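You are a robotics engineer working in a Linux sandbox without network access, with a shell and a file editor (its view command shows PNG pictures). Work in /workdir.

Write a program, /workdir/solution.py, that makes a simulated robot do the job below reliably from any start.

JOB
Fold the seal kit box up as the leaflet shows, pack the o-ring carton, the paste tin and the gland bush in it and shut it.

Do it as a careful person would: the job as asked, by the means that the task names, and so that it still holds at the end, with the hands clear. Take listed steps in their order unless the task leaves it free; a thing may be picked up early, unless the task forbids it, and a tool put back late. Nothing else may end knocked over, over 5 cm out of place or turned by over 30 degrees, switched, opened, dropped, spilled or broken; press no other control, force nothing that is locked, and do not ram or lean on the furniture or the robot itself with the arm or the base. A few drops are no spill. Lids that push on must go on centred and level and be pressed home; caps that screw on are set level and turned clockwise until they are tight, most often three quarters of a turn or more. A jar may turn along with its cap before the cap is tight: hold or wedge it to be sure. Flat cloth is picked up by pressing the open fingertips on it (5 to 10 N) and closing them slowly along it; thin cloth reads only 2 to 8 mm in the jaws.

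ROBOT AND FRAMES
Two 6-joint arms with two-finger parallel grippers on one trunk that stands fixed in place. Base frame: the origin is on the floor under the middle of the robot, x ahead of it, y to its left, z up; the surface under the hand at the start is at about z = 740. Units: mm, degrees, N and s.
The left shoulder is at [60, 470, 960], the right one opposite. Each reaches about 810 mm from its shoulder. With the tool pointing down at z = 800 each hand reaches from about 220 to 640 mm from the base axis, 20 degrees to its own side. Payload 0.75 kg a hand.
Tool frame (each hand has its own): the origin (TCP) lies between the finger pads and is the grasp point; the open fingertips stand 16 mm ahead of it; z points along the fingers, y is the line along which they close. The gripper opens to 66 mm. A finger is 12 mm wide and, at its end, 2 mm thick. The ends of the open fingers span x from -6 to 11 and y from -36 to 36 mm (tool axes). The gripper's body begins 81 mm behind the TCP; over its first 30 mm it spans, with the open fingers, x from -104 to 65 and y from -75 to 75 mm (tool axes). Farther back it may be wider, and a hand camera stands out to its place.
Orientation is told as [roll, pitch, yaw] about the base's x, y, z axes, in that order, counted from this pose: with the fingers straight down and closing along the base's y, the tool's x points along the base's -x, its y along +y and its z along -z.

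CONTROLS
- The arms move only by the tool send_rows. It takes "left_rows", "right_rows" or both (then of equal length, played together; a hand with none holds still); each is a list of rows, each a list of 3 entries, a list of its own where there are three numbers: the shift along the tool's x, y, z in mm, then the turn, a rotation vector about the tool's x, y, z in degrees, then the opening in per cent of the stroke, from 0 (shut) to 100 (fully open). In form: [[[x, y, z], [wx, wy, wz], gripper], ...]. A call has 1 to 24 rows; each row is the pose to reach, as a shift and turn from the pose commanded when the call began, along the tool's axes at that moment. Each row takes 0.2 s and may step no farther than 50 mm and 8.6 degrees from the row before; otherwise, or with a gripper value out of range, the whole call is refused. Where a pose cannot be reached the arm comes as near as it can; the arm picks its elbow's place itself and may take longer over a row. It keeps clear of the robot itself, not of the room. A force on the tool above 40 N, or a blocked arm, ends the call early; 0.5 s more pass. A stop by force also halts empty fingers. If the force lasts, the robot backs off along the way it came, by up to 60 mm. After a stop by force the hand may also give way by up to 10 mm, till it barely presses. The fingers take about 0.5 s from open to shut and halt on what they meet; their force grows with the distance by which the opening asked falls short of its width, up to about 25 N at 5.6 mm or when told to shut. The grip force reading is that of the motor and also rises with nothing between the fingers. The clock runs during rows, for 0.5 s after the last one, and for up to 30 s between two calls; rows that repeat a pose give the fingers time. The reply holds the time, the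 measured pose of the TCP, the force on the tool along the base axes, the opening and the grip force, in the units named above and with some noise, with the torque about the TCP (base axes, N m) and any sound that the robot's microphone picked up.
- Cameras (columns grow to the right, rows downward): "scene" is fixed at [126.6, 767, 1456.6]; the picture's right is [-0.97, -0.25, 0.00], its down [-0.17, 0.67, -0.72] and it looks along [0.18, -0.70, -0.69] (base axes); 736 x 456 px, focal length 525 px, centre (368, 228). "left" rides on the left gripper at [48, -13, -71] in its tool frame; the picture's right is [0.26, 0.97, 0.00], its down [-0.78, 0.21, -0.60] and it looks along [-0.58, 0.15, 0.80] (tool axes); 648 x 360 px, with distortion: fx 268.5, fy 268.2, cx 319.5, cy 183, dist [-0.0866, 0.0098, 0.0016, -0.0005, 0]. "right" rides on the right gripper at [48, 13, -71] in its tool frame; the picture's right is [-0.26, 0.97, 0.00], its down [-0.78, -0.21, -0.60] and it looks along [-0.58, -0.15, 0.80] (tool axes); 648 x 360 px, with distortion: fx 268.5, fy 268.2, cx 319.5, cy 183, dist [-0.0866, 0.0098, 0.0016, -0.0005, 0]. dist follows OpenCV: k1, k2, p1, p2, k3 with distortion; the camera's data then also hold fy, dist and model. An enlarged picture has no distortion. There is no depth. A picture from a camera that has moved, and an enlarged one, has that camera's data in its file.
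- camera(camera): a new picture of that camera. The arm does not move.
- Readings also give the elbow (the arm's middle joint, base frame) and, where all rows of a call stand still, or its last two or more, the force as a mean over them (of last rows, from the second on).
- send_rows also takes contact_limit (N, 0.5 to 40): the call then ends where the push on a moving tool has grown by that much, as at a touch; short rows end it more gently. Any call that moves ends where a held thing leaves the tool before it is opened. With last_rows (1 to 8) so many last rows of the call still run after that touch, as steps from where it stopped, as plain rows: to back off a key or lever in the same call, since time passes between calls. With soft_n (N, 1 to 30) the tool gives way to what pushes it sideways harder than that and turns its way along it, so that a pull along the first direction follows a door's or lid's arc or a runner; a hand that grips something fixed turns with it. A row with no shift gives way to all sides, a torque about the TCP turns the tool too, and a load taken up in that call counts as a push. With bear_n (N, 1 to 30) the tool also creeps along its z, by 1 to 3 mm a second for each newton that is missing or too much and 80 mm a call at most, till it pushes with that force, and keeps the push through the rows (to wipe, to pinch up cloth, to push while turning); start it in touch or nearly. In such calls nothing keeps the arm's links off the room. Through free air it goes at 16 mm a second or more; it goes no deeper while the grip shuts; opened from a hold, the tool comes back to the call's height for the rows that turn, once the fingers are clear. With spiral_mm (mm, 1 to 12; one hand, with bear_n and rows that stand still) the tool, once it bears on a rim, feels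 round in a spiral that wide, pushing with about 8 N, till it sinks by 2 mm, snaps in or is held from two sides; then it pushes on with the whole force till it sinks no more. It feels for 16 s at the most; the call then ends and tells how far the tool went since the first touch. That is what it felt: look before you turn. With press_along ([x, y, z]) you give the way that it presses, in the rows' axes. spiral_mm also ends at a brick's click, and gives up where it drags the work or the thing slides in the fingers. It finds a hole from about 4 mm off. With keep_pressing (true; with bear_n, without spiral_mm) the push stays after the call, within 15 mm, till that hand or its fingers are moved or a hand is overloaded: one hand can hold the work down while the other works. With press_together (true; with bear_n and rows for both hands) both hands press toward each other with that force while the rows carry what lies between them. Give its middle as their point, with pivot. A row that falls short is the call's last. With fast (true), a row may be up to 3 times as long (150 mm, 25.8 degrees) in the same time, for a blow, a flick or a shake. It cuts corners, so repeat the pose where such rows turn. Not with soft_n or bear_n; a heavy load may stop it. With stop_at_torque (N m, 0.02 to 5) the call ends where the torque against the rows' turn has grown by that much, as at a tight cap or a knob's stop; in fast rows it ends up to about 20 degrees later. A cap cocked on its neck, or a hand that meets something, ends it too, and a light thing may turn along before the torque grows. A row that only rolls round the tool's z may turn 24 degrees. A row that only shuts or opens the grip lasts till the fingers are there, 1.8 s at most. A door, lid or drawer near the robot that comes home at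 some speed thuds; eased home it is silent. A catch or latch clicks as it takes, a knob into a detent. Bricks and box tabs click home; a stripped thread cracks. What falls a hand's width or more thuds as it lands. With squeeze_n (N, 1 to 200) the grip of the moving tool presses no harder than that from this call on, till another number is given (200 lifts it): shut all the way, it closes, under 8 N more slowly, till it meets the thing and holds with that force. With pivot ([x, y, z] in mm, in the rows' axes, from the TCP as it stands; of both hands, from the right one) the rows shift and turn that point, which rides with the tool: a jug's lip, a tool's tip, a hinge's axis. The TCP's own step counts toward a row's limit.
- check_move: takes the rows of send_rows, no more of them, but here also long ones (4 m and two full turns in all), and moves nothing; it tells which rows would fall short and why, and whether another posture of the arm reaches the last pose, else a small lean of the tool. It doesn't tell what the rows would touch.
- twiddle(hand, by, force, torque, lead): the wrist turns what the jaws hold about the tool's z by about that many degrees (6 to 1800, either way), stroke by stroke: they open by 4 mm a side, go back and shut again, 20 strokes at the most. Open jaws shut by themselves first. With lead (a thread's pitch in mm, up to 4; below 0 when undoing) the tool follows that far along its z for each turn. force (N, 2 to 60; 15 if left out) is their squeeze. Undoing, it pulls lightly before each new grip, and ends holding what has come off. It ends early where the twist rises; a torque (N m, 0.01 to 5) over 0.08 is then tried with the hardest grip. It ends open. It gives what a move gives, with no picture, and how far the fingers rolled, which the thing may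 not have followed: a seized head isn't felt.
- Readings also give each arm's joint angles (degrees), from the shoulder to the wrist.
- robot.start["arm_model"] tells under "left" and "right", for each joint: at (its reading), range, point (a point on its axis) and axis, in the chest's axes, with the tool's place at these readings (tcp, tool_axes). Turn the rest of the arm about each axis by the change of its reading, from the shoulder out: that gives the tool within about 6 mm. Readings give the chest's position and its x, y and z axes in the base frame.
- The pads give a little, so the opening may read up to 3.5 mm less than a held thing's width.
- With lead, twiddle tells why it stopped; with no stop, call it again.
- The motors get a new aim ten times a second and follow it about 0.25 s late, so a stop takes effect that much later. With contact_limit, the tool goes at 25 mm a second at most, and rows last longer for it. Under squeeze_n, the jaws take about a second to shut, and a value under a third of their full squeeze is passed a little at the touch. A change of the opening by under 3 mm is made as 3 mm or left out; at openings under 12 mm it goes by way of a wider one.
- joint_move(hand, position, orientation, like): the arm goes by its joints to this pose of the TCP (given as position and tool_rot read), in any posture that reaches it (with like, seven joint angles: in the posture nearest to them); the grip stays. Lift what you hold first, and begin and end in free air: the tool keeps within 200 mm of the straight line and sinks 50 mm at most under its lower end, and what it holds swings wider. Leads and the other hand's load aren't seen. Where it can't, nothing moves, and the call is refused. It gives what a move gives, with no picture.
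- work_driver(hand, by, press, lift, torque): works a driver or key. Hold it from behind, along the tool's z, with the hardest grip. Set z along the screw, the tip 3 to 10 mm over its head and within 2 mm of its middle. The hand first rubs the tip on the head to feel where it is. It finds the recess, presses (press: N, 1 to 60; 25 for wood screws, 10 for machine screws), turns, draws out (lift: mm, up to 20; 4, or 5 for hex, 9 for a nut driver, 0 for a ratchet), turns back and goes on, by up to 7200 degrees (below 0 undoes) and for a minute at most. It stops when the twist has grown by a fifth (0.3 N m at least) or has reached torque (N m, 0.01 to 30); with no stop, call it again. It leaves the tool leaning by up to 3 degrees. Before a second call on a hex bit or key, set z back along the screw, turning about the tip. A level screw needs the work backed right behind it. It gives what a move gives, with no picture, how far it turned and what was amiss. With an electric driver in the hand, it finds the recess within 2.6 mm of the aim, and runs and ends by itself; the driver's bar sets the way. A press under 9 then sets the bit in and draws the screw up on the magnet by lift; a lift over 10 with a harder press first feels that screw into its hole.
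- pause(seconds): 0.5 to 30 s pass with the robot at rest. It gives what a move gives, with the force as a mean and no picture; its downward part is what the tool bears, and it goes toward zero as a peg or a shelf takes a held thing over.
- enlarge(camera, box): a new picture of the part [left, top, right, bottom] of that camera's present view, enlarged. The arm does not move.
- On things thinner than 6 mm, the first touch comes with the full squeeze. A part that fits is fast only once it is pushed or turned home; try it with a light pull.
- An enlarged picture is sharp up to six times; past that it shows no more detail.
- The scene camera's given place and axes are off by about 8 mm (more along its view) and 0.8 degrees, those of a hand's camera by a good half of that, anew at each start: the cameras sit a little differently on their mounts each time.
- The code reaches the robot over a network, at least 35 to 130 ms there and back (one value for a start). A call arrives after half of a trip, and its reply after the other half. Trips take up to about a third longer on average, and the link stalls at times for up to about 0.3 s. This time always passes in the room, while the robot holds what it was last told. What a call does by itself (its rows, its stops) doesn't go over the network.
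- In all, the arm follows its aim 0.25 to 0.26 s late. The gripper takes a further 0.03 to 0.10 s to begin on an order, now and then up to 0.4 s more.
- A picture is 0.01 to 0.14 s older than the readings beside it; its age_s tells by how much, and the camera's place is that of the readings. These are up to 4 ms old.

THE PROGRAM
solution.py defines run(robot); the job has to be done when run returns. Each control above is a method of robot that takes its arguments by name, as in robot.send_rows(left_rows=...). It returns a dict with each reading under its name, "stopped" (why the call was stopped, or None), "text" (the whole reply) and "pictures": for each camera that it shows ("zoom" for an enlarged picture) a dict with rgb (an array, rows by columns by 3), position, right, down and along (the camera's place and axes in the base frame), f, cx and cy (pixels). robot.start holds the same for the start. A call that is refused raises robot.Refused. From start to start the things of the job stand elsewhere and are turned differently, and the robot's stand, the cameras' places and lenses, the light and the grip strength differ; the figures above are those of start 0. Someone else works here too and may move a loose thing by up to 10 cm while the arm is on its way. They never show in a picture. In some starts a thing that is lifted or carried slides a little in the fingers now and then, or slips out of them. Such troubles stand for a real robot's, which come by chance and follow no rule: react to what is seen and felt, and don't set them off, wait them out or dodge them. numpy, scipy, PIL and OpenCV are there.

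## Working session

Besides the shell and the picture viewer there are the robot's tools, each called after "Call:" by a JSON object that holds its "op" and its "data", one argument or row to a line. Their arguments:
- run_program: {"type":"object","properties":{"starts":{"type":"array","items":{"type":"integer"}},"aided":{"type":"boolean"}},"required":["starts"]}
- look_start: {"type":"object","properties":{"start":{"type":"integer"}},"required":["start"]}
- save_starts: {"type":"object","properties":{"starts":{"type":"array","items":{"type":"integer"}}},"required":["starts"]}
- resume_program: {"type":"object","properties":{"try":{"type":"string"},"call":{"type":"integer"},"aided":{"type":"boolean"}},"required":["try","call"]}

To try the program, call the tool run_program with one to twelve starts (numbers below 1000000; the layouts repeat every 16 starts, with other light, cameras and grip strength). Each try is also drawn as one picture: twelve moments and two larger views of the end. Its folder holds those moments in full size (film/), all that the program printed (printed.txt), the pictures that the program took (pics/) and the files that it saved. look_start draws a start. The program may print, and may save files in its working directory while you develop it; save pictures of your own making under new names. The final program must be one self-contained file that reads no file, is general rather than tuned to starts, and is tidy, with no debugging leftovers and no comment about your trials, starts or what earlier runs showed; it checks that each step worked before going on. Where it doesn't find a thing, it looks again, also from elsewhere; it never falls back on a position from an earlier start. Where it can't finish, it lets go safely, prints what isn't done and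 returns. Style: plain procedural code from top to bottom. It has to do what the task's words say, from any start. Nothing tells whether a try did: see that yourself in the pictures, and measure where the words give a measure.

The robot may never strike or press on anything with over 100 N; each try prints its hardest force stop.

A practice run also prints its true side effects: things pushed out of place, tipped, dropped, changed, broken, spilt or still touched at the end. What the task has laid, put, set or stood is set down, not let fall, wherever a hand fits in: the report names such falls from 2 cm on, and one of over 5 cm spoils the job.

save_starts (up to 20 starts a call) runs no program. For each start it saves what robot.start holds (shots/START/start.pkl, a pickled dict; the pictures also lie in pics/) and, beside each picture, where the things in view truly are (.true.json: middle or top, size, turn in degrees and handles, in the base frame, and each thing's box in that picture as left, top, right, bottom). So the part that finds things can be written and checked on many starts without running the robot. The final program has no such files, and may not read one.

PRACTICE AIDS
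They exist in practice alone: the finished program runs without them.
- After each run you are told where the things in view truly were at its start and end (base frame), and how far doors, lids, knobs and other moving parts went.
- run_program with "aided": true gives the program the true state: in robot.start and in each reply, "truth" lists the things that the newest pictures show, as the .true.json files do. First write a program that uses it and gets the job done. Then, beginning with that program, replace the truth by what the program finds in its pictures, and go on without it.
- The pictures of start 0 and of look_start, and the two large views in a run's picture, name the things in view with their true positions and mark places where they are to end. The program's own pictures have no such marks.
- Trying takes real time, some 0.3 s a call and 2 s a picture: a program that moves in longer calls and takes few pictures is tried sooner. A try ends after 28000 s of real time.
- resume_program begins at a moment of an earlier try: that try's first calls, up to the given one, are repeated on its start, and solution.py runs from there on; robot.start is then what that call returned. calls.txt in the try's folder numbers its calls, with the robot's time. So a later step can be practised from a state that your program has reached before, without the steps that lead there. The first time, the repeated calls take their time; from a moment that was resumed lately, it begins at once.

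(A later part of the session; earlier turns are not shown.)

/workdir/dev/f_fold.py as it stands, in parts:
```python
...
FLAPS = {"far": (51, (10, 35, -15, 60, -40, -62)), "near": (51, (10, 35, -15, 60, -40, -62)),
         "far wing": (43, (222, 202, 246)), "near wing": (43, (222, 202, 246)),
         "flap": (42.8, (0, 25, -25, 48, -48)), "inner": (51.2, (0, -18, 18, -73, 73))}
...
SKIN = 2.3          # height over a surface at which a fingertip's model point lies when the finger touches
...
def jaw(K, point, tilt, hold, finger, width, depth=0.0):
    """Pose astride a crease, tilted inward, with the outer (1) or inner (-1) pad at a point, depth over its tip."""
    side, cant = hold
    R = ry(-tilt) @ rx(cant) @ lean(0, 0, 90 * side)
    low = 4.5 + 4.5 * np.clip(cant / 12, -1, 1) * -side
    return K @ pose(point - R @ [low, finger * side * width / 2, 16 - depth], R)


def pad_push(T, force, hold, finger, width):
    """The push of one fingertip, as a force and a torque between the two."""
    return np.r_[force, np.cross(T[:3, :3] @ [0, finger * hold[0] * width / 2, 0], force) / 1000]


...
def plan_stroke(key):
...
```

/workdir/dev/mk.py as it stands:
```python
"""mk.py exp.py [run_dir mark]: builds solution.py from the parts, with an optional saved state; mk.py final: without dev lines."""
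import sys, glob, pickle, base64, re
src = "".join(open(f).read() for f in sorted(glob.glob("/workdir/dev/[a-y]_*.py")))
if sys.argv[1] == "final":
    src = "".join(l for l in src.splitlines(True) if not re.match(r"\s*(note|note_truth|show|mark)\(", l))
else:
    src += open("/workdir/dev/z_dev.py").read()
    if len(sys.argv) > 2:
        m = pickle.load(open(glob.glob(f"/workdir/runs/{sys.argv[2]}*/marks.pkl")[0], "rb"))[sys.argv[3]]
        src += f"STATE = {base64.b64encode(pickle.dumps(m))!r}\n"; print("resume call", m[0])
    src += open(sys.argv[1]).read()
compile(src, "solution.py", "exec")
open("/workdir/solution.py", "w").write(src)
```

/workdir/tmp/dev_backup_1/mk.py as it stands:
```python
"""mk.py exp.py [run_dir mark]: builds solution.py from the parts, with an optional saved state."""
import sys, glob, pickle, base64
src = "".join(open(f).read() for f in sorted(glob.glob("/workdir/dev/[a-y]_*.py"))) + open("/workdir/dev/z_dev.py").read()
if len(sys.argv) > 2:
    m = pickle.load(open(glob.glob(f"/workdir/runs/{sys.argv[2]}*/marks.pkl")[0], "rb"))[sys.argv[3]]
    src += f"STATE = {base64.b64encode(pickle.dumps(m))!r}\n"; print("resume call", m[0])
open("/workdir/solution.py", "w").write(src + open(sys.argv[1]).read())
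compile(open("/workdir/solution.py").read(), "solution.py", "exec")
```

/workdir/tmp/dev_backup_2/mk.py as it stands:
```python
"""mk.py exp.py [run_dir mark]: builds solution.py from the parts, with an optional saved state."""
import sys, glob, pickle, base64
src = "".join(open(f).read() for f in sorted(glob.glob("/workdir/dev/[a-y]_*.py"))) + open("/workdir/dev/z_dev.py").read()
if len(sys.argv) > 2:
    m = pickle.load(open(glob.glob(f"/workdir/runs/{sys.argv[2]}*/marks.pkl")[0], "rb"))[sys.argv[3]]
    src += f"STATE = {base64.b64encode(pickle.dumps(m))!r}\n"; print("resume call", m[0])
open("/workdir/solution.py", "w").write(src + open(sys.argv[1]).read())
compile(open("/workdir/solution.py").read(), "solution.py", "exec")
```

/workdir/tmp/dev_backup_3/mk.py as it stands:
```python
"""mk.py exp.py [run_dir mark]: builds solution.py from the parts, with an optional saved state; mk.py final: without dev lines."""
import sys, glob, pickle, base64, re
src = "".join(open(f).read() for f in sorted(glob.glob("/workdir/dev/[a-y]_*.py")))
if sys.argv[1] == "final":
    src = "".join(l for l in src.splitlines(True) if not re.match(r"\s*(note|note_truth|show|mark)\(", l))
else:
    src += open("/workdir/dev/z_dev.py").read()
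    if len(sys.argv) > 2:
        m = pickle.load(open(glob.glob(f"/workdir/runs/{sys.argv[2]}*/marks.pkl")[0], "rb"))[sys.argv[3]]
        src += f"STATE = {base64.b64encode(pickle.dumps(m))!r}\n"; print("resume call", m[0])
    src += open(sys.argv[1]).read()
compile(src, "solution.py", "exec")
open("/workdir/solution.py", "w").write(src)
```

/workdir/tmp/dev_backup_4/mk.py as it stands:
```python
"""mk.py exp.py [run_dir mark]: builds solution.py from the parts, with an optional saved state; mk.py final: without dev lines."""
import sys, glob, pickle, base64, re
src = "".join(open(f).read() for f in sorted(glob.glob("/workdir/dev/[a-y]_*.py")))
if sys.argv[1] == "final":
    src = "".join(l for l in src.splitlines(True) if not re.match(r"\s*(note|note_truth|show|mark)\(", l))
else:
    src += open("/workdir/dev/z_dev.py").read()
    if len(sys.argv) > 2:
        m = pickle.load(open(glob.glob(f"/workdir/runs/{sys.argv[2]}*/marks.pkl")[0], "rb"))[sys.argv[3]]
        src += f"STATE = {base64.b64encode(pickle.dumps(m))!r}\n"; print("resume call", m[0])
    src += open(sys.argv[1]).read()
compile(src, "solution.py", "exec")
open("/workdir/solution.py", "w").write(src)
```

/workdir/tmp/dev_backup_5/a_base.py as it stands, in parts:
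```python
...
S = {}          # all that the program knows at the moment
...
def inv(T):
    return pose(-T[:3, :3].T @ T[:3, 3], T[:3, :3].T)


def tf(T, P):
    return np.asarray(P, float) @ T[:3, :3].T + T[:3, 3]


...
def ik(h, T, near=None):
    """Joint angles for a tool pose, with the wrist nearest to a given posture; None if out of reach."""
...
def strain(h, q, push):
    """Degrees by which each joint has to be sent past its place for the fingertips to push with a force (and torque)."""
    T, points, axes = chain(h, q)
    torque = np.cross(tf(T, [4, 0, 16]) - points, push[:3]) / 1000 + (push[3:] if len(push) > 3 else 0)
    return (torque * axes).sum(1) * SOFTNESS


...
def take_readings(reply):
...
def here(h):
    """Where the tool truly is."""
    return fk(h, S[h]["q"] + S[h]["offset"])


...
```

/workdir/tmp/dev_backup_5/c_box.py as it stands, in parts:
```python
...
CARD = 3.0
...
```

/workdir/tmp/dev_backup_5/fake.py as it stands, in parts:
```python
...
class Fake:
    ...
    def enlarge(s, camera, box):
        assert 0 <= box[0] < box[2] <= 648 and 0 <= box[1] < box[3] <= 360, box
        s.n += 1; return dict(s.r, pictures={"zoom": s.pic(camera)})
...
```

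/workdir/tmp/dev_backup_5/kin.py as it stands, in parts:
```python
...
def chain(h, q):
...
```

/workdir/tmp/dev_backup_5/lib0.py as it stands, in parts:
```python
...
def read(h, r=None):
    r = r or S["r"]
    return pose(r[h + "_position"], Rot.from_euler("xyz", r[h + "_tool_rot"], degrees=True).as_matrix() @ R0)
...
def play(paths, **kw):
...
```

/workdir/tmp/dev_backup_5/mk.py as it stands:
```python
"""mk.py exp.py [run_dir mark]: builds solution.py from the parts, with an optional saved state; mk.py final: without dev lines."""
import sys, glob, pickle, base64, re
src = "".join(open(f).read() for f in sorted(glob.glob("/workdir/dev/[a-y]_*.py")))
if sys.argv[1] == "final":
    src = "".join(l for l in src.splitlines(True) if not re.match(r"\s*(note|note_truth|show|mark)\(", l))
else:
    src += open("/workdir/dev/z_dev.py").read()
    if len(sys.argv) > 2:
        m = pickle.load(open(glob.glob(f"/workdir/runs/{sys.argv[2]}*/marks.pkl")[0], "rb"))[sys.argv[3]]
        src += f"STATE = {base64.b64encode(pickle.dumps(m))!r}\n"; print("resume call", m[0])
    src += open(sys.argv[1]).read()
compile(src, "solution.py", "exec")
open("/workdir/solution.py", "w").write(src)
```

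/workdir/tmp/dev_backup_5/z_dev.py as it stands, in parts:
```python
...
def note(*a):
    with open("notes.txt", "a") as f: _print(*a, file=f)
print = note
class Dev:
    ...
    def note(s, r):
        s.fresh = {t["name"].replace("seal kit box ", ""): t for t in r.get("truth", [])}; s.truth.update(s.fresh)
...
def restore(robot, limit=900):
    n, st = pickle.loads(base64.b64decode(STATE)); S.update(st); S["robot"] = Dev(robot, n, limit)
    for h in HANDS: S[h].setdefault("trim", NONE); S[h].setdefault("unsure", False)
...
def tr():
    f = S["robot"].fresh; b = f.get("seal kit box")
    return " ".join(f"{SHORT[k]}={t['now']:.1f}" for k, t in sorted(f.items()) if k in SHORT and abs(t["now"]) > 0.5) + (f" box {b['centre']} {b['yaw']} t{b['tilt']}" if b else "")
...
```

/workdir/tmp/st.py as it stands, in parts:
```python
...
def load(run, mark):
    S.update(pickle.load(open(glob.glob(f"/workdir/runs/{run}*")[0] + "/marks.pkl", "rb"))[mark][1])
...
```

View /workdir/runs/071_start120/film.png

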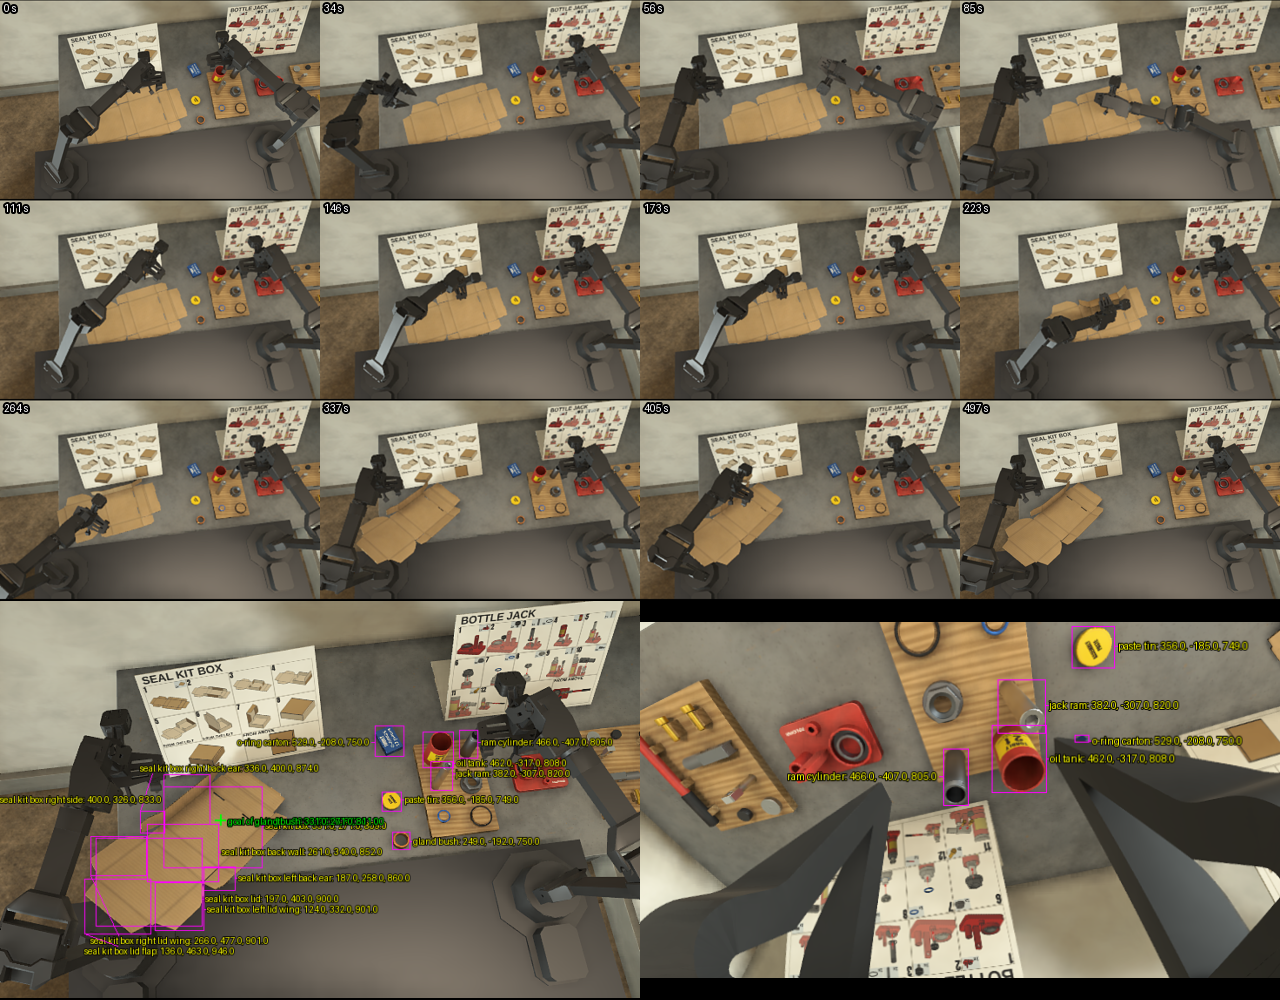

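```bash
cd /workdir; ls runs/071_start120/film runs/071_start120/pics | tr '\n' ' ' | cut -c1-900; sed -n 128,160p runs/071_start120/calls.txt | tr '\n' ';'; cat > tmp/q5.py <<'EOF'
import pickle,sys,numpy as np
np.set_printoptions(precision=0,suppress=True,linewidth=200)
log=pickle.load(open(f"/workdir/runs/{sys.argv[1]}/log.pkl","rb"))
for r in log:
    if int(sys.argv[2])<=r["n"]<=int(sys.argv[3]): print(r["n"],r["h"][0],len(r["rows"]),r["T"][:3,3],"z",(r["T"][:3,2]*100),"F",np.array(r["F"]),"g",[round(x[2]) for x in r["rows"]][::max(1,len(r["rows"])//3)],r["stopped"], r["aim"])
EOF
echo; python3 tmp/q5.py 071_start120 136 152; sed -n '/^def view_box/,/^def /p;/^def look/,$p' dev/d_track.py
```

```text
runs/071_start120/film: 00_0s.png 01_34s.png 02_56s.png 03_85s.png 04_111s.png 05_146s.png 06_173s.png 07_223s.png 08_264s.png 09_337s.png 10_405s.png 11_497s.png  runs/071_start120/pics: 000_left.json 000_left.png 000_right.json 000_right.png 000_scene.json 000_scene.png 003_left.json 003_left.png 007_left.json 007_left.png 010_left.json 010_left.png 012_left.json 012_left.png 015_left.json 015_left.png 017_left.json 017_left.png 021_left.json 021_left.png 024_left.json 024_left.png 026_left.json 026_left.png 029_left.json 029_left.png 034_right.json 034_right.png 037_right.json 037_right.png 039_right.json 039_right.png 042_right.json 042_right.png 044_right.json 044_right.png 048_right.json 048_right.png 050_right.json 050_right.png 053_right.json 053_right.png 055_right.json 055_right.png 059_right.json 059_right.png 062_right.json 062_right.png 064_right.json 064_right.png 068_left.
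128 268.6 s send_rows;129 270.1 s send_rows;130 276.9 s send_rows;131 280.3 s send_rows;132 282.4 s send_rows;133 285.4 s send_rows;134 286.6 s send_rows;135 287.8 s send_rows;136 289.2 s send_rows;137 296.1 s send_rows;138 299.5 s send_rows;139 301.5 s send_rows;140 304.8 s send_rows;141 304.9 s enlarge;142 306.9 s send_rows;143 307.1 s enlarge;144 311.7 s send_rows;145 311.8 s camera;146 313.6 s send_rows;147 313.7 s enlarge;148 315.8 s send_rows;149 315.9 s enlarge;150 318.4 s send_rows;151 323.8 s send_rows;152 323.9 s enlarge;153 337.4 s send_rows;154 339.7 s send_rows;155 339.8 s camera;156 341.3 s send_rows;157 341.4 s enlarge;158 343.5 s send_rows;159 343.6 s enlarge;160 346.1 s send_rows;
136 l 4 [264. 184. 758.] z [   7.    2. -100.] F [ 3. -2. 18.] g [93, 93, 93, 93] None [ 55.  25. 122.  -4.  33. -22.]
137 l 7 [267. 185. 758.] z [   6.    3. -100.] F [-5.  4. 21.] g [58, 58, 58, 58] None [ 55.  25. 121.  -4.  33. -22.]
138 l 14 [284. 196. 769.] z [-68.  -4. -73.] F [-6.  5. 11.] g [58, 58, 58, 58] None [ 35.  44.  95.  30.  79. -62.]
139 l 7 [281. 194. 802.] z [-69.  -5. -72.] F [ 5. -3. -5.] g [86, 86, 86, 86] None [ 35.  39.  96.  30.  82. -60.]
140 l 13 [ 328.  203. 1010.] z [ -8.  15. -98.] F [ 1.  1. -4.] g [100, 100, 100, 100] None [45. 11. 87.  1. 92.  2.]
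142 l 7 [241. 284. 964.] z [ 29. -22. -93.] F [ 4. -4.  2.] g [100, 100, 100, 100] None [ 48. -28. 139.  -2.  50.   6.]
144 l 8 [ 353.  204. 1009.] z [ -9.  15. -99.] F [-6.  5. -2.] g [100, 100, 100, 100] None [43. 15. 83.  1. 93.  2.]
146 l 5 [ 317.  287. 1010.] z [-11.  14. -98.] F [ 5. -4.  1.] g [100, 100, 100, 100, 100] None [ 36.  -1. 103.   1.  89.   3.]
148 l 7 [219. 352. 966.] z [ 32. -17. -93.] F [ 3. -1.  3.] g [100, 100, 100, 100] None [ 41. -44. 148.  -3.  57.  10.]
150 l 9 [ 340.  374. 1083.] z [   3.    5. -100.] F [-5.  2. -4.] g [100, 100, 100] None [ 20. -12. 100.   0.  92.  20.]
151 r 23 [271. 134. 940.] z [ 11.  37. -92.] F [ -5. -14.  -1.] g [100, 100, 100, 100] None [72. 48. 40. -1. 67.  2.]
def view_box(h, ways, key, whole=False):
    """A list with a picture of the floor and a panel, enlarged unless the whole view is asked for; empty if none can be taken."""
    poses = panel_poses(S["box"], S["angles"])
    keys = {"floor", key, *(STRIP if key in STRIP else ("lid", "flap") if key in family("back") else ())}
    points = np.vstack([tf(poses[k], SLABS[k][2]) for k in keys])
    park(OTHER[h])
    if not view_from(h, np.r_[(points.min(0) + points.max(0))[:2] / 2, TABLE + 20], 330, ways):
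        return []
    around = np.vstack([points + d for d in ([25, 25, 50], [-25, -25, 0], [25, -25, 0], [-25, 25, 50])])
    return [with_slopes(take_picture(h, None if whole else around))]


def look(key, *others):
def look(key, *others):
    """See where the box is and how its panels stand, one above all; others are poses and angles that it may have instead."""
    guesses, more = [(S["box"], S["angles"]), *others], []
    for attempt in range(3):
        start, views = (S["box"], S["angles"]), []
        for h, ways in BOX_VIEWS:
            views += view_box(h, ways, key) if len(views) < 2 + attempt else []
        fits = [track(views, key, *guess) for guess in guesses + more] if views else [(0, 0, *start)]
        slid = pose(max(fits, key=lambda fit: fit[0])[2][:3, 3] * [1, 1, 0] - start[0][:3, 3] * [1, 1, 0])
        if others and key != "back" and np.linalg.norm(slid[:2, 3]) > 6:
            fits += [track(views, key, slid @ box, angles) for box, angles in guesses]
        _, clear, box, angles = max(fits, key=lambda fit: fit[0])
        note("fits", key, len(views), [(round(float(f[0])), round(float(f[1]), 2)) for f in fits])
        S["box"], S["angles"] = start
        if clear > np.clip(S["clearness"] - 0.07, 0.63, 0.68) - 0.02 * attempt:
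            shift_box(box)
            S.update(angles=angles, clearness=clear)
            note_truth(key)
            return
        for view in view_box(*BOX_VIEWS[0], "floor", True):
            more = [(match_box(view, match_box(view, box, angles, 130, 45), angles, 40, 9), angles) for box, angles in guesses]
            shift_box(more[0][0])
    raise Failed("the box was lost from sight")
```

```bash
cd /workdir; python3 - <<'EOF'
import cv2,numpy as np,glob,pickle
d="runs/071_start120/"
ims=[cv2.resize(cv2.imread(f),(560,340)) for f in (d+"film/08_264s.png",glob.glob(d+"pics/141_*.png")[0],glob.glob(d+"pics/143_*.png")[0],glob.glob(d+"pics/145_*.png")[0])]
cv2.imwrite("tmp/v.png",np.vstack([np.hstack(ims[:2]),np.hstack(ims[2:])]))
for n in (141,143,145,147,149,152):
    v=pickle.load(open(d+f"view_{n:04d}.pkl","rb")); t=v["truth"].get("seal kit box"); print(n,t and (t["centre"],t["yaw"],t["tilt"]))
EOF
cat > tmp/q6.py <<'EOF'
exec(open('/workdir/tmp/st.py').read())
log=pickle.load(open("/workdir/runs/071_start120/log.pkl","rb"))
m=pickle.load(open("/workdir/runs/071_start120/marks.pkl","rb"))["look4"][1]; S.update(m)
for r in log:
    if 137<=r["n"]<=146:
        T,p,a=chain("left",r["aim"]); print(r["n"],"tcp",T[:3,3].round(),"x",T[:3,0].round(2),"y",T[:3,1].round(2),"elbow",p[2].round(),"wrist",p[3].round())
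print(S["left end"])
EOF
python3 tmp/q6.py
```

```text
137 tcp [269. 187. 760.] x [-0.2  1.  -0. ] y [1.  0.2 0.1] elbow [ 162.  322. 1208.] wrist [260. 186. 960.]
138 tcp [288. 190. 774.] x [-0.2  1.   0. ] y [ 0.7  0.1 -0.7] elbow [ 264.  328. 1139.] wrist [428. 214. 915.]
139 tcp [285. 190. 807.] x [-0.2  1.  -0. ] y [ 0.7  0.1 -0.7] elbow [ 250.  336. 1159.] wrist [425. 213. 949.]
140 tcp [ 324.  201. 1006.] x [-0.7  0.7  0.2] y [ 0.7  0.7 -0. ] elbow [ 140.  388. 1245.] wrist [ 349.  177. 1203.]
142 tcp [236. 282. 961.] x [-0.7  0.6 -0.3] y [0.7 0.7 0. ] elbow [  -2.  538. 1253.] wrist [ 186.  329. 1149.]
144 tcp [ 349.  202. 1006.] x [-0.8  0.6  0.2] y [0.6 0.8 0. ] elbow [ 156.  381. 1238.] wrist [ 375.  180. 1203.]
146 tcp [ 312.  285. 1006.] x [-0.8  0.5  0.2] y [ 0.5  0.8 -0. ] elbow [ 103.  439. 1262.] wrist [ 341.  266. 1203.]
407.1560849887537Traceback (most recent call last):
  File "<stdin>", line 3, in <module>
IndexError: list index out of range
```

View /workdir/tmp/v.png

```text
The path /workdir/tmp/v.png does not exist. Please provide a valid path.
```

```bash
cd /workdir; python3 - <<'EOF'
import cv2,numpy as np,glob,pickle
d="runs/071_start120/"
V={n:pickle.load(open(d+f"view_{n:04d}.pkl","rb")) for n in (141,143,145,147,149,152)}
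ims=[cv2.imread(d+"film/08_264s.png")]+[cv2.imdecode(V[n]["png"],1)[...,::-1] for n in (141,143,145)]
ims=[cv2.resize(i,(560,340)) for i in ims]
cv2.imwrite("tmp/v.png",np.vstack([np.hstack(ims[:2]),np.hstack(ims[2:])]))
for n,v in V.items():
    t=v["truth"].get("seal kit box"); print(n,t and (t["centre"],t["yaw"],t["tilt"]))
EOF
```

```text
141 ([389.0, 246.0, 1066.0], 32.0, 62)
143 ([330.0, 296.0, 816.0], 46.0, 25)
145 ([332.0, 284.0, 810.0], 44.0, 23)
147 ([332.0, 285.0, 809.0], 44.0, 23)
149 ([332.0, 282.0, 810.0], 44.0, 23)
152 ([335.0, 287.0, 810.0], 44.0, 23)
```

View /workdir/tmp/v.png

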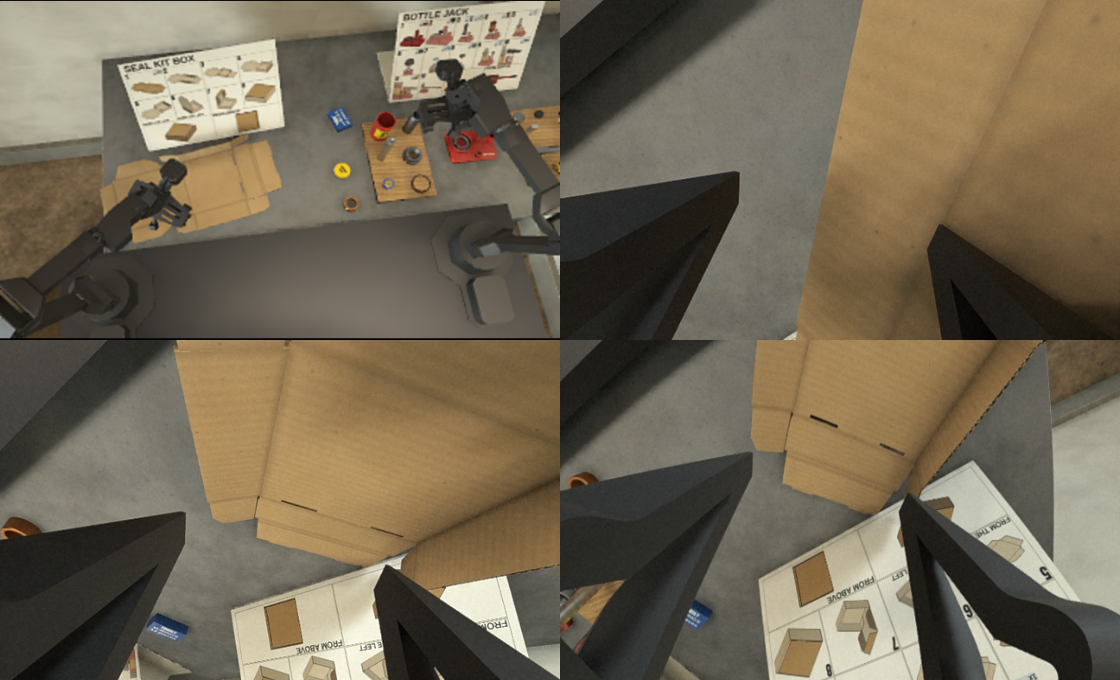

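```bash
cd /workdir; python3 - <<'EOF'
import pickle,glob
d="runs/071_start120/"
m=pickle.load(open(d+"marks.pkl","rb")); log=pickle.load(open(d+"log.pkl","rb"))
n,st=m["look4"]; r=[r for r in log if r["n"]==138][0]
st["left"].update(told=r["told"],aim=r["aim"],drag=r["drag"],grip=r["rows"][-1][2])
m["hook"]=(138,st); pickle.dump(m,open(d+"marks.pkl","wb"))
EOF
cat > dev/x44.py <<'EOF'
def run(robot):
    restore(robot, 600); take_readings(robot.start); key = "near"
    h, K, hold, qs = plan_stroke(key); span = FLAPS[key][0] + 3.5
    def row(tilt, width, opening, force, z=CARD + SKIN, inside=0.5):
        T = jaw(K, [-inside, 0, z], tilt, (hold[0], hold[1] * max(tilt, 0) / 45), -1, width)
        return ik(h, T), opening / 0.66, pad_push(T, np.array([0, 0, -force]), hold, -1, width)
    S[h]["past"] = strain(h, S[h]["aim"], row(45, span - 6, 38, 10)[2])
    held = S[h]["width"]
    def say(tag):
        note(tag, "tip", tf(inv(K) @ here(h), [4.5, -hold[0] * S[h]["width"] / 2, 16]), "w", S[h]["width"], tr())
    def pic(name):
        r = S["robot"].enlarge(camera=h, box=[200, 90, 520, 270]); cv2.imwrite(name + ".png", r["pictures"]["zoom"]["rgb"][..., ::-1])
    say("start"); pic("p0")
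    play({h: [row(45, held + w, held + 9, 6) for w in (0, 2, 6, 9)]}); say("open"); pic("p1")
    for z in (9, 20, 36):
        play({h: [row(45, held + 9, held + 9, 0, z)]}); say(f"z{z}"); pic(f"p2_{z:02d}")
EOF
python3 dev/mk.py dev/x44.py 071_start120 hook
```

```text
resume call 138
```

Call:
{"op": "resume_program", "data": {
  "try": "071_start120",
  "call": 138,
  "aided": true
}}

```text
start 120: the program ran to its end; ended at 304 s after 9 calls; force stops 0; side effects: kit box is still touched; picture: runs/072_start120/film.png
truly, at the start (base frame, mm): seal kit box middle [327.0, 69.0, 741.0], turned 11.0 degrees; o-ring carton middle [529.0, -208.0, 750.0], turned 18.0 degrees; seal kit box inside top [326.0, 71.0, 743.0], turned 11.0 degrees; paste tin middle [356.0, -185.0, 749.0], turned -154.0 degrees; gland bush middle [249.0, -192.0, 750.0], turned -139.0 degrees; jack ram middle [382.0, -307.0, 820.0], turned -90.0 degrees; oil tank middle [462.0, -317.0, 808.0], turned -90.0 degrees; ram cylinder middle [466.0, -407.0, 805.0], turned -90.0 degrees; wiper ring middle [294.0, -309.0, 769.0], turned -90.0 degrees; top nut middle [374.0, -399.0, 771.0], turned -90.0 degrees; jack parts board middle [374.0, -359.0, 755.0], turned -90.0 degrees; seal kit box front wall middle [347.0, -36.0, 741.0], turned to -0.0 degrees (shut 90.0, open 0.0); seal kit box right side middle [437.0, 90.0, 741.0], turned to 0.0 degrees (shut 90.0, open 0.0); tank o-ring middle [282.0, -404.0, 769.0], turned -90.0 degrees; seal kit box back wall middle [307.0, 175.0, 741.0], turned to -0.0 degrees (shut 90.0, open 0.0); seal kit box wall top middle [352.0, -64.0, 741.0], turned to -0.0 degrees (shut 90.0, open 0.0)
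truly, at the end (base frame, mm): seal kit box middle [381.0, 196.0, 779.0], turned 10.0 degrees; o-ring carton middle [529.0, -208.0, 750.0], turned 18.0 degrees; seal kit box inside top [380.0, 198.0, 780.0], turned 10.0 degrees; paste tin middle [356.0, -185.0, 749.0], turned -154.0 degrees; gland bush middle [249.0, -192.0, 750.0], turned -139.0 degrees; seal kit box left side middle [272.0, 178.0, 782.0], turned to 23.7 degrees (shut 90.0, open 0.0); seal kit box left back ear middle [254.0, 283.0, 780.0], turned to 0.2 degrees (shut 90.0, open 0.0); seal kit box left front ear middle [290.0, 72.0, 785.0], turned to 0.6 degrees (shut 90.0, open 0.0); seal kit box back wall middle [363.0, 302.0, 776.0], turned to -2.3 degrees (shut 90.0, open 0.0); seal kit box front wall middle [398.0, 90.0, 781.0], turned to 0.2 degrees (shut 90.0, open 0.0); seal kit box wall top middle [403.0, 62.0, 782.0], turned to -0.0 degrees (shut 90.0, open 0.0); seal kit box right side middle [465.0, 211.0, 810.0], turned to 88.3 degrees (shut 90.0, open 0.0); seal kit box inner wall middle [408.0, 34.0, 782.0], turned to -0.0 degrees (shut 90.0, open 0.0); seal kit box left lid wing middle [246.0, 388.0, 762.0], turned to 1.2 degrees (shut 90.0, open 0.0); seal kit box right back ear middle [456.0, 316.0, 808.0], turned to -17.3 degrees (shut 90.0, open 0.0); seal kit box right front ear middle [491.0, 107.0, 812.0], turned to -16.9 degrees (shut 90.0, open 0.0)
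truly, parts that move: seal kit box front wall turns from 90 (shut) to 0 (open) degrees: -0 at the start, -0 to 0.7 on the way, 0.2 at the end; seal kit box right side turns from 90 (shut) to 0 (open) degrees: 0 at the start, 0 to 150.4 on the way, 88.3 at the end; seal kit box back wall turns from 90 (shut) to 0 (open) degrees: -0 at the start, -2.3 to 0.5 on the way, -2.3 at the end; seal kit box wall top turns from 90 (shut) to 0 (open) degrees: -0 at the start, -0 to -0 on the way, -0 at the end; seal kit box left side turns from 90 (shut) to 0 (open) degrees: 0 at the start, 0 to 55.3 on the way, 23.7 at the end; seal kit box right front ear turns from 90 (shut) to 0 (open) degrees: -0 at the start, -35.5 to -0 on the way, -16.9 at the end; seal kit box right back ear turns from 90 (shut) to 0 (open) degrees: 0 at the start, -36 to 0 on the way, -17.3 at the end; seal kit box left back ear turns from 90 (shut) to 0 (open) degrees: 0 at the start, 0 to 0.2 on the way, 0.2 at the end
```

```bash
cd /workdir; cut -c1-200 runs/072_start120/notes.txt; python3 - <<'EOF'
import cv2,numpy as np,glob
fs=sorted(glob.glob("runs/072_start120/p*.png")); print(fs)
ims=[cv2.resize(cv2.imread(f),(600,338)) for f in (fs[0],fs[1],fs[2],fs[4])]
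cv2.imwrite("tmp/v.png",np.vstack([np.hstack(ims[:2]),np.hstack(ims[2:])]))
EOF
```

```text
start tip [-0.8 -1.1  5.4] w 47.7 nearF=0.6 near=55.3 farB=-17.3 farF=-16.9 far=88.4 box [380.0, 199.0, 741.0] 10.0 t0
open tip [-3.2  0.1  5. ] w 56.6 nearF=0.6 nearW=1.2 near=23.7 farB=-17.3 farF=-16.9 far=88.3 box [382.0, 199.0, 746.0] 10.0 t3
z9 tip [-2.1  1.9 10.9] w 56.6 nearF=0.6 nearW=1.2 near=23.7 farB=-17.3 farF=-16.9 far=88.3 box [381.0, 197.0, 752.0] 10.0 t3
z20 tip [-1.7  2.  21.9] w 57.0 back=-1.7 nearF=0.6 nearW=1.2 near=23.7 farB=-17.3 farF=-16.9 far=88.3 box [381.0, 196.0, 763.0] 10.0 t3
z36 tip [-1.5  2.4 36.9] w 57.0 back=-2.3 nearF=0.6 nearW=1.2 near=23.7 farB=-17.3 farF=-16.9 far=88.3 box [381.0, 196.0, 779.0] 10.0 t4
['runs/072_start120/p0.png', 'runs/072_start120/p1.png', 'runs/072_start120/p2_09.png', 'runs/072_start120/p2_20.png', 'runs/072_start120/p2_36.png']
```

View /workdir/tmp/v.png

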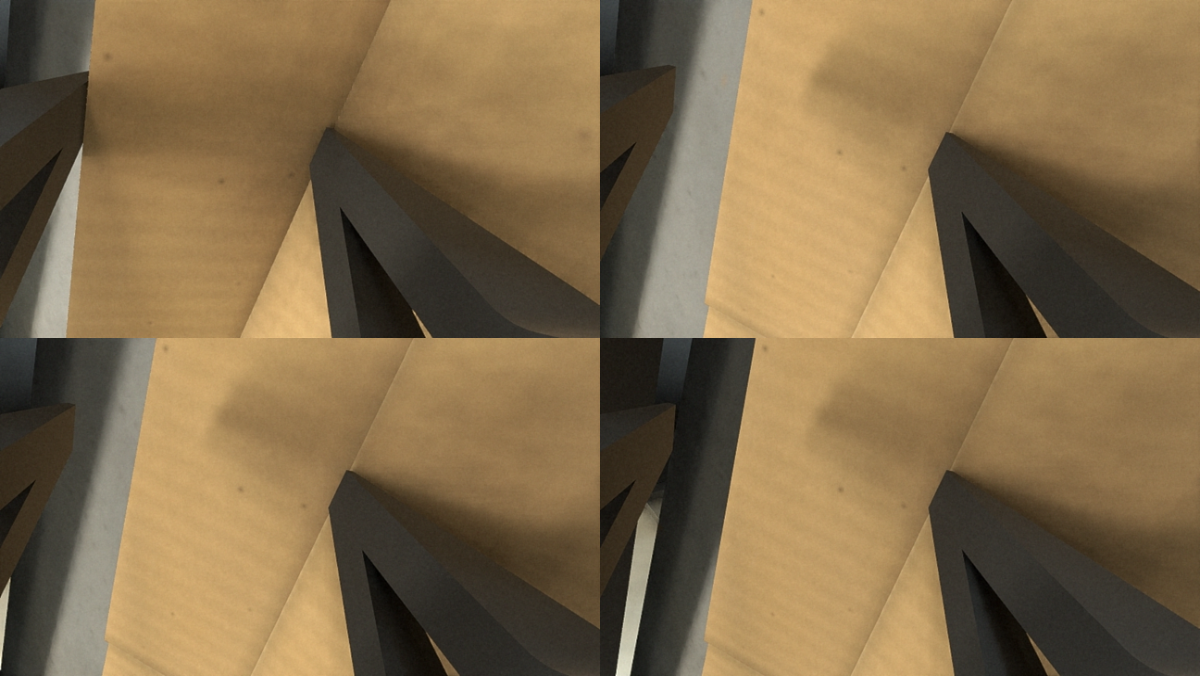

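```bash
cd /workdir; cat > dev/x44.py <<'EOF'
def run(robot):
    restore(robot, 600); take_readings(robot.start); key = "near"
    h, K, hold, qs = plan_stroke(key); span = FLAPS[key][0] + 3.5
    def row(tilt, width, opening, force, z=CARD + SKIN, inside=0.5):
        T = jaw(K, [-inside, 0, z], tilt, (hold[0], hold[1] * max(tilt, 0) / 45), -1, width)
        return ik(h, T), opening / 0.66, pad_push(T, np.array([0, 0, -force]), hold, -1, width)
    S[h]["past"] = strain(h, S[h]["aim"], row(45, span - 6, 38, 10)[2])
    held = S[h]["width"]; loose = span - 16; w = held + 9
    def say(tag):
        note(tag, "tip", tf(inv(K) @ here(h), [4.5, -hold[0] * S[h]["width"] / 2, 16]), "w", S[h]["width"], tr())
    def free(tilt):
        play({h: [row(tilt, w, w, 0, z) for z in (9, 20)]}); say("lifted")
        if S["robot"].fresh["seal kit box"]["centre"][2] < 744: return True
        play({h: [row(tilt, w, w, f, z) for f, z in ((0, 12), (0, 6), (4, 5.3))]})
    say("start")
    play({h: [row(t, held, loose, 8) for t in (40, 35, 30, 25, 20)]}, squeeze_n=12); say("back")
    play({h: [row(20, held + d, w, 6) for d in (0, 2, 6, 9)]}); say("open")
    if free(20): return
    play({h: [row(t, w, w, 6) for t in (15, 10, 5, 2)]}); say("upright")
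    if free(2): return
    play({h: [row(t, w, w, 6) for t in (10, 20, 30, 40, 45, 50, 55)]}); say("over")
    if free(55): return
EOF
python3 dev/mk.py dev/x44.py 071_start120 hook
```

```text
resume call 138
```

Call:
{"op": "resume_program", "data": {
  "try": "071_start120",
  "call": 138,
  "aided": true
}}

```text
start 120: the program ran to its end; ended at 304 s after 3 calls; force stops 0; side effects: none; picture: runs/073_start120/film.png
truly, at the start (base frame, mm): seal kit box middle [327.0, 69.0, 741.0], turned 11.0 degrees; o-ring carton middle [529.0, -208.0, 750.0], turned 18.0 degrees; seal kit box inside top [326.0, 71.0, 743.0], turned 11.0 degrees; paste tin middle [356.0, -185.0, 749.0], turned -154.0 degrees; gland bush middle [249.0, -192.0, 750.0], turned -139.0 degrees; jack ram middle [382.0, -307.0, 820.0], turned -90.0 degrees; oil tank middle [462.0, -317.0, 808.0], turned -90.0 degrees; ram cylinder middle [466.0, -407.0, 805.0], turned -90.0 degrees; wiper ring middle [294.0, -309.0, 769.0], turned -90.0 degrees; top nut middle [374.0, -399.0, 771.0], turned -90.0 degrees; jack parts board middle [374.0, -359.0, 755.0], turned -90.0 degrees; seal kit box front wall middle [347.0, -36.0, 741.0], turned to -0.0 degrees (shut 90.0, open 0.0); seal kit box right side middle [437.0, 90.0, 741.0], turned to 0.0 degrees (shut 90.0, open 0.0); tank o-ring middle [282.0, -404.0, 769.0], turned -90.0 degrees; seal kit box back wall middle [307.0, 175.0, 741.0], turned to -0.0 degrees (shut 90.0, open 0.0); seal kit box wall top middle [352.0, -64.0, 741.0], turned to -0.0 degrees (shut 90.0, open 0.0)
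truly, at the end (base frame, mm): seal kit box middle [382.0, 199.0, 742.0], turned 10.0 degrees; o-ring carton middle [529.0, -208.0, 750.0], turned 18.0 degrees; seal kit box inside top [382.0, 200.0, 743.0], turned 10.0 degrees; paste tin middle [356.0, -185.0, 749.0], turned -154.0 degrees; gland bush middle [249.0, -192.0, 750.0], turned -139.0 degrees; seal kit box left side middle [274.0, 180.0, 752.0], turned to 24.8 degrees (shut 90.0, open 0.0); seal kit box left back ear middle [256.0, 285.0, 752.0], turned to 0.2 degrees (shut 90.0, open 0.0); seal kit box left front ear middle [292.0, 74.0, 752.0], turned to 0.6 degrees (shut 90.0, open 0.0); seal kit box back wall middle [364.0, 304.0, 741.0], turned to -0.0 degrees (shut 90.0, open 0.0); seal kit box front wall middle [400.0, 93.0, 742.0], turned to 0.3 degrees (shut 90.0, open 0.0); seal kit box wall top middle [405.0, 64.0, 742.0], turned to -0.0 degrees (shut 90.0, open 0.0); seal kit box right side middle [468.0, 213.0, 767.0], turned to 88.4 degrees (shut 90.0, open 0.0); seal kit box inner wall middle [410.0, 36.0, 742.0], turned to -0.0 degrees (shut 90.0, open 0.0); seal kit box left lid wing middle [246.0, 391.0, 742.0], turned to 0.1 degrees (shut 90.0, open 0.0); seal kit box right back ear middle [458.0, 319.0, 767.0], turned to -17.3 degrees (shut 90.0, open 0.0); seal kit box lid middle [346.0, 405.0, 741.0], turned to 0.0 degrees (shut 90.0, open 0.0)
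truly, parts that move: seal kit box front wall turns from 90 (shut) to 0 (open) degrees: -0 at the start, -0 to 0.3 on the way, 0.3 at the end; seal kit box right side turns from 90 (shut) to 0 (open) degrees: 0 at the start, 0 to 88.4 on the way, 88.4 at the end; seal kit box back wall turns from 90 (shut) to 0 (open) degrees: -0 at the start, -0 to -0 on the way, -0 at the end; seal kit box wall top turns from 90 (shut) to 0 (open) degrees: -0 at the start, -0 to -0 on the way, -0 at the end; seal kit box left side turns from 90 (shut) to 0 (open) degrees: 55.3 at the start, 24.8 to 55.3 on the way, 24.8 at the end; seal kit box left back ear turns from 90 (shut) to 0 (open) degrees: 0.2 at the start, 0.2 to 0.2 on the way, 0.2 at the end; seal kit box left front ear turns from 90 (shut) to 0 (open) degrees: 0.6 at the start, 0.6 to 0.6 on the way, 0.6 at the end; seal kit box inner wall turns from 90 (shut) to 0 (open) degrees: -0 at the start, -0 to -0 on the way, -0 at the end
```

```bash
cd /workdir; cut -c1-200 runs/073_start120/notes.txt
```

```text
start tip [-0.8 -1.1  5.4] w 47.7 nearF=0.6 near=55.3 farB=-17.3 farF=-16.9 far=88.4 box [380.0, 199.0, 741.0] 10.0 t0
back tip [4.6 0.4 8.8] w 40.6 nearF=0.6 near=32.5 farB=-17.3 far=88.4 box [382.0, 199.0, 741.0] 10.0 t0
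open tip [-2.9 -0.   5. ] w 56.6 nearF=0.6 near=24.8 farB=-17.3 far=88.4 box [382.0, 199.0, 741.0] 10.0 t0
lifted tip [-3.1  2.3 22.6] w 56.6 nearF=0.6 near=24.8 farB=-17.3 far=88.4 box [382.0, 199.0, 742.0] 10.0 t0
```

```bash
cd /workdir; python3 - <<'EOF'
s=open("dev/x44.py").read()
i=s.index('    play({h: [row(t, held, loose, 8)'); j=s.index('    play({h: [row(t, w, w, 6) for t in (15')
s=s[:i]+'''    note(list(robot.start["pictures"]))
    play({h: [row(45, held + d, w, 6) for d in (0, 2, 6, 9)]}); say("open")
    w = span + 7
    for t in (40, 35, 30, 25, 20):
        play({h: [row(t, w, w, 6, inside=2.5)]}); say(f"t{t}")
    if free(20): return
'''+s[j:]
open("dev/x44.py","w").write(s)
EOF
python3 dev/mk.py dev/x44.py 071_start120 hook
```

```text
resume call 138
```

Call:
{"op": "resume_program", "data": {
  "try": "071_start120",
  "call": 138,
  "aided": true
}}

```text
start 120: the program ran to its end; ended at 307 s after 7 calls; force stops 0; side effects: none; picture: runs/074_start120/film.png
truly, at the start (base frame, mm): seal kit box middle [327.0, 69.0, 741.0], turned 11.0 degrees; o-ring carton middle [529.0, -208.0, 750.0], turned 18.0 degrees; seal kit box inside top [326.0, 71.0, 743.0], turned 11.0 degrees; paste tin middle [356.0, -185.0, 749.0], turned -154.0 degrees; gland bush middle [249.0, -192.0, 750.0], turned -139.0 degrees; jack ram middle [382.0, -307.0, 820.0], turned -90.0 degrees; oil tank middle [462.0, -317.0, 808.0], turned -90.0 degrees; ram cylinder middle [466.0, -407.0, 805.0], turned -90.0 degrees; wiper ring middle [294.0, -309.0, 769.0], turned -90.0 degrees; top nut middle [374.0, -399.0, 771.0], turned -90.0 degrees; jack parts board middle [374.0, -359.0, 755.0], turned -90.0 degrees; seal kit box front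 wall middle [347.0, -36.0, 741.0], turned to -0.0 degrees (shut 90.0, open 0.0); seal kit box right side middle [437.0, 90.0, 741.0], turned to 0.0 degrees (shut 90.0, open 0.0); tank o-ring middle [282.0, -404.0, 769.0], turned -90.0 degrees; seal kit box back wall middle [307.0, 175.0, 741.0], turned to -0.0 degrees (shut 90.0, open 0.0); seal kit box wall top middle [352.0, -64.0, 741.0], turned to -0.0 degrees (shut 90.0, open 0.0)
truly, at the end (base frame, mm): seal kit box middle [383.0, 199.0, 742.0], turned 10.0 degrees; o-ring carton middle [529.0, -208.0, 750.0], turned 18.0 degrees; seal kit box inside top [383.0, 201.0, 743.0], turned 10.0 degrees; paste tin middle [356.0, -185.0, 749.0], turned -154.0 degrees; gland bush middle [249.0, -192.0, 750.0], turned -139.0 degrees; seal kit box left side middle [274.0, 180.0, 752.0], turned to 23.5 degrees (shut 90.0, open 0.0); seal kit box left back ear middle [256.0, 285.0, 752.0], turned to 0.2 degrees (shut 90.0, open 0.0); seal kit box left front ear middle [294.0, 74.0, 752.0], turned to 0.6 degrees (shut 90.0, open 0.0); seal kit box back wall middle [364.0, 305.0, 742.0], turned to 0.0 degrees (shut 90.0, open 0.0); seal kit box front wall middle [402.0, 93.0, 742.0], turned to 0.2 degrees (shut 90.0, open 0.0); seal kit box wall top middle [407.0, 65.0, 742.0], turned to -0.0 degrees (shut 90.0, open 0.0); seal kit box right side middle [469.0, 214.0, 767.0], turned to 88.3 degrees (shut 90.0, open 0.0); seal kit box left lid wing middle [246.0, 391.0, 742.0], turned to 0.9 degrees (shut 90.0, open 0.0); seal kit box inner wall middle [412.0, 37.0, 742.0], turned to -0.0 degrees (shut 90.0, open 0.0); seal kit box right back ear middle [459.0, 320.0, 767.0], turned to -17.3 degrees (shut 90.0, open 0.0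); seal kit box lid middle [346.0, 405.0, 742.0], turned to -0.0 degrees (shut 90.0, open 0.0)
truly, parts that move: seal kit box front wall turns from 90 (shut) to 0 (open) degrees: -0 at the start, -0 to 0.3 on the way, 0.2 at the end; seal kit box right side turns from 90 (shut) to 0 (open) degrees: 0 at the start, 0 to 88.4 on the way, 88.3 at the end; seal kit box back wall turns from 90 (shut) to 0 (open) degrees: -0 at the start, -0 to 0.6 on the way, 0 at the end; seal kit box wall top turns from 90 (shut) to 0 (open) degrees: -0 at the start, -0 to -0 on the way, -0 at the end; seal kit box left side turns from 90 (shut) to 0 (open) degrees: 55.3 at the start, 23.5 to 55.3 on the way, 23.5 at the end; seal kit box left back ear turns from 90 (shut) to 0 (open) degrees: 0.2 at the start, 0.2 to 0.2 on the way, 0.2 at the end; seal kit box left front ear turns from 90 (shut) to 0 (open) degrees: 0.6 at the start, 0.6 to 0.6 on the way, 0.6 at the end; seal kit box inner wall turns from 90 (shut) to 0 (open) degrees: -0 at the start, -0 to -0 on the way, -0 at the end
```

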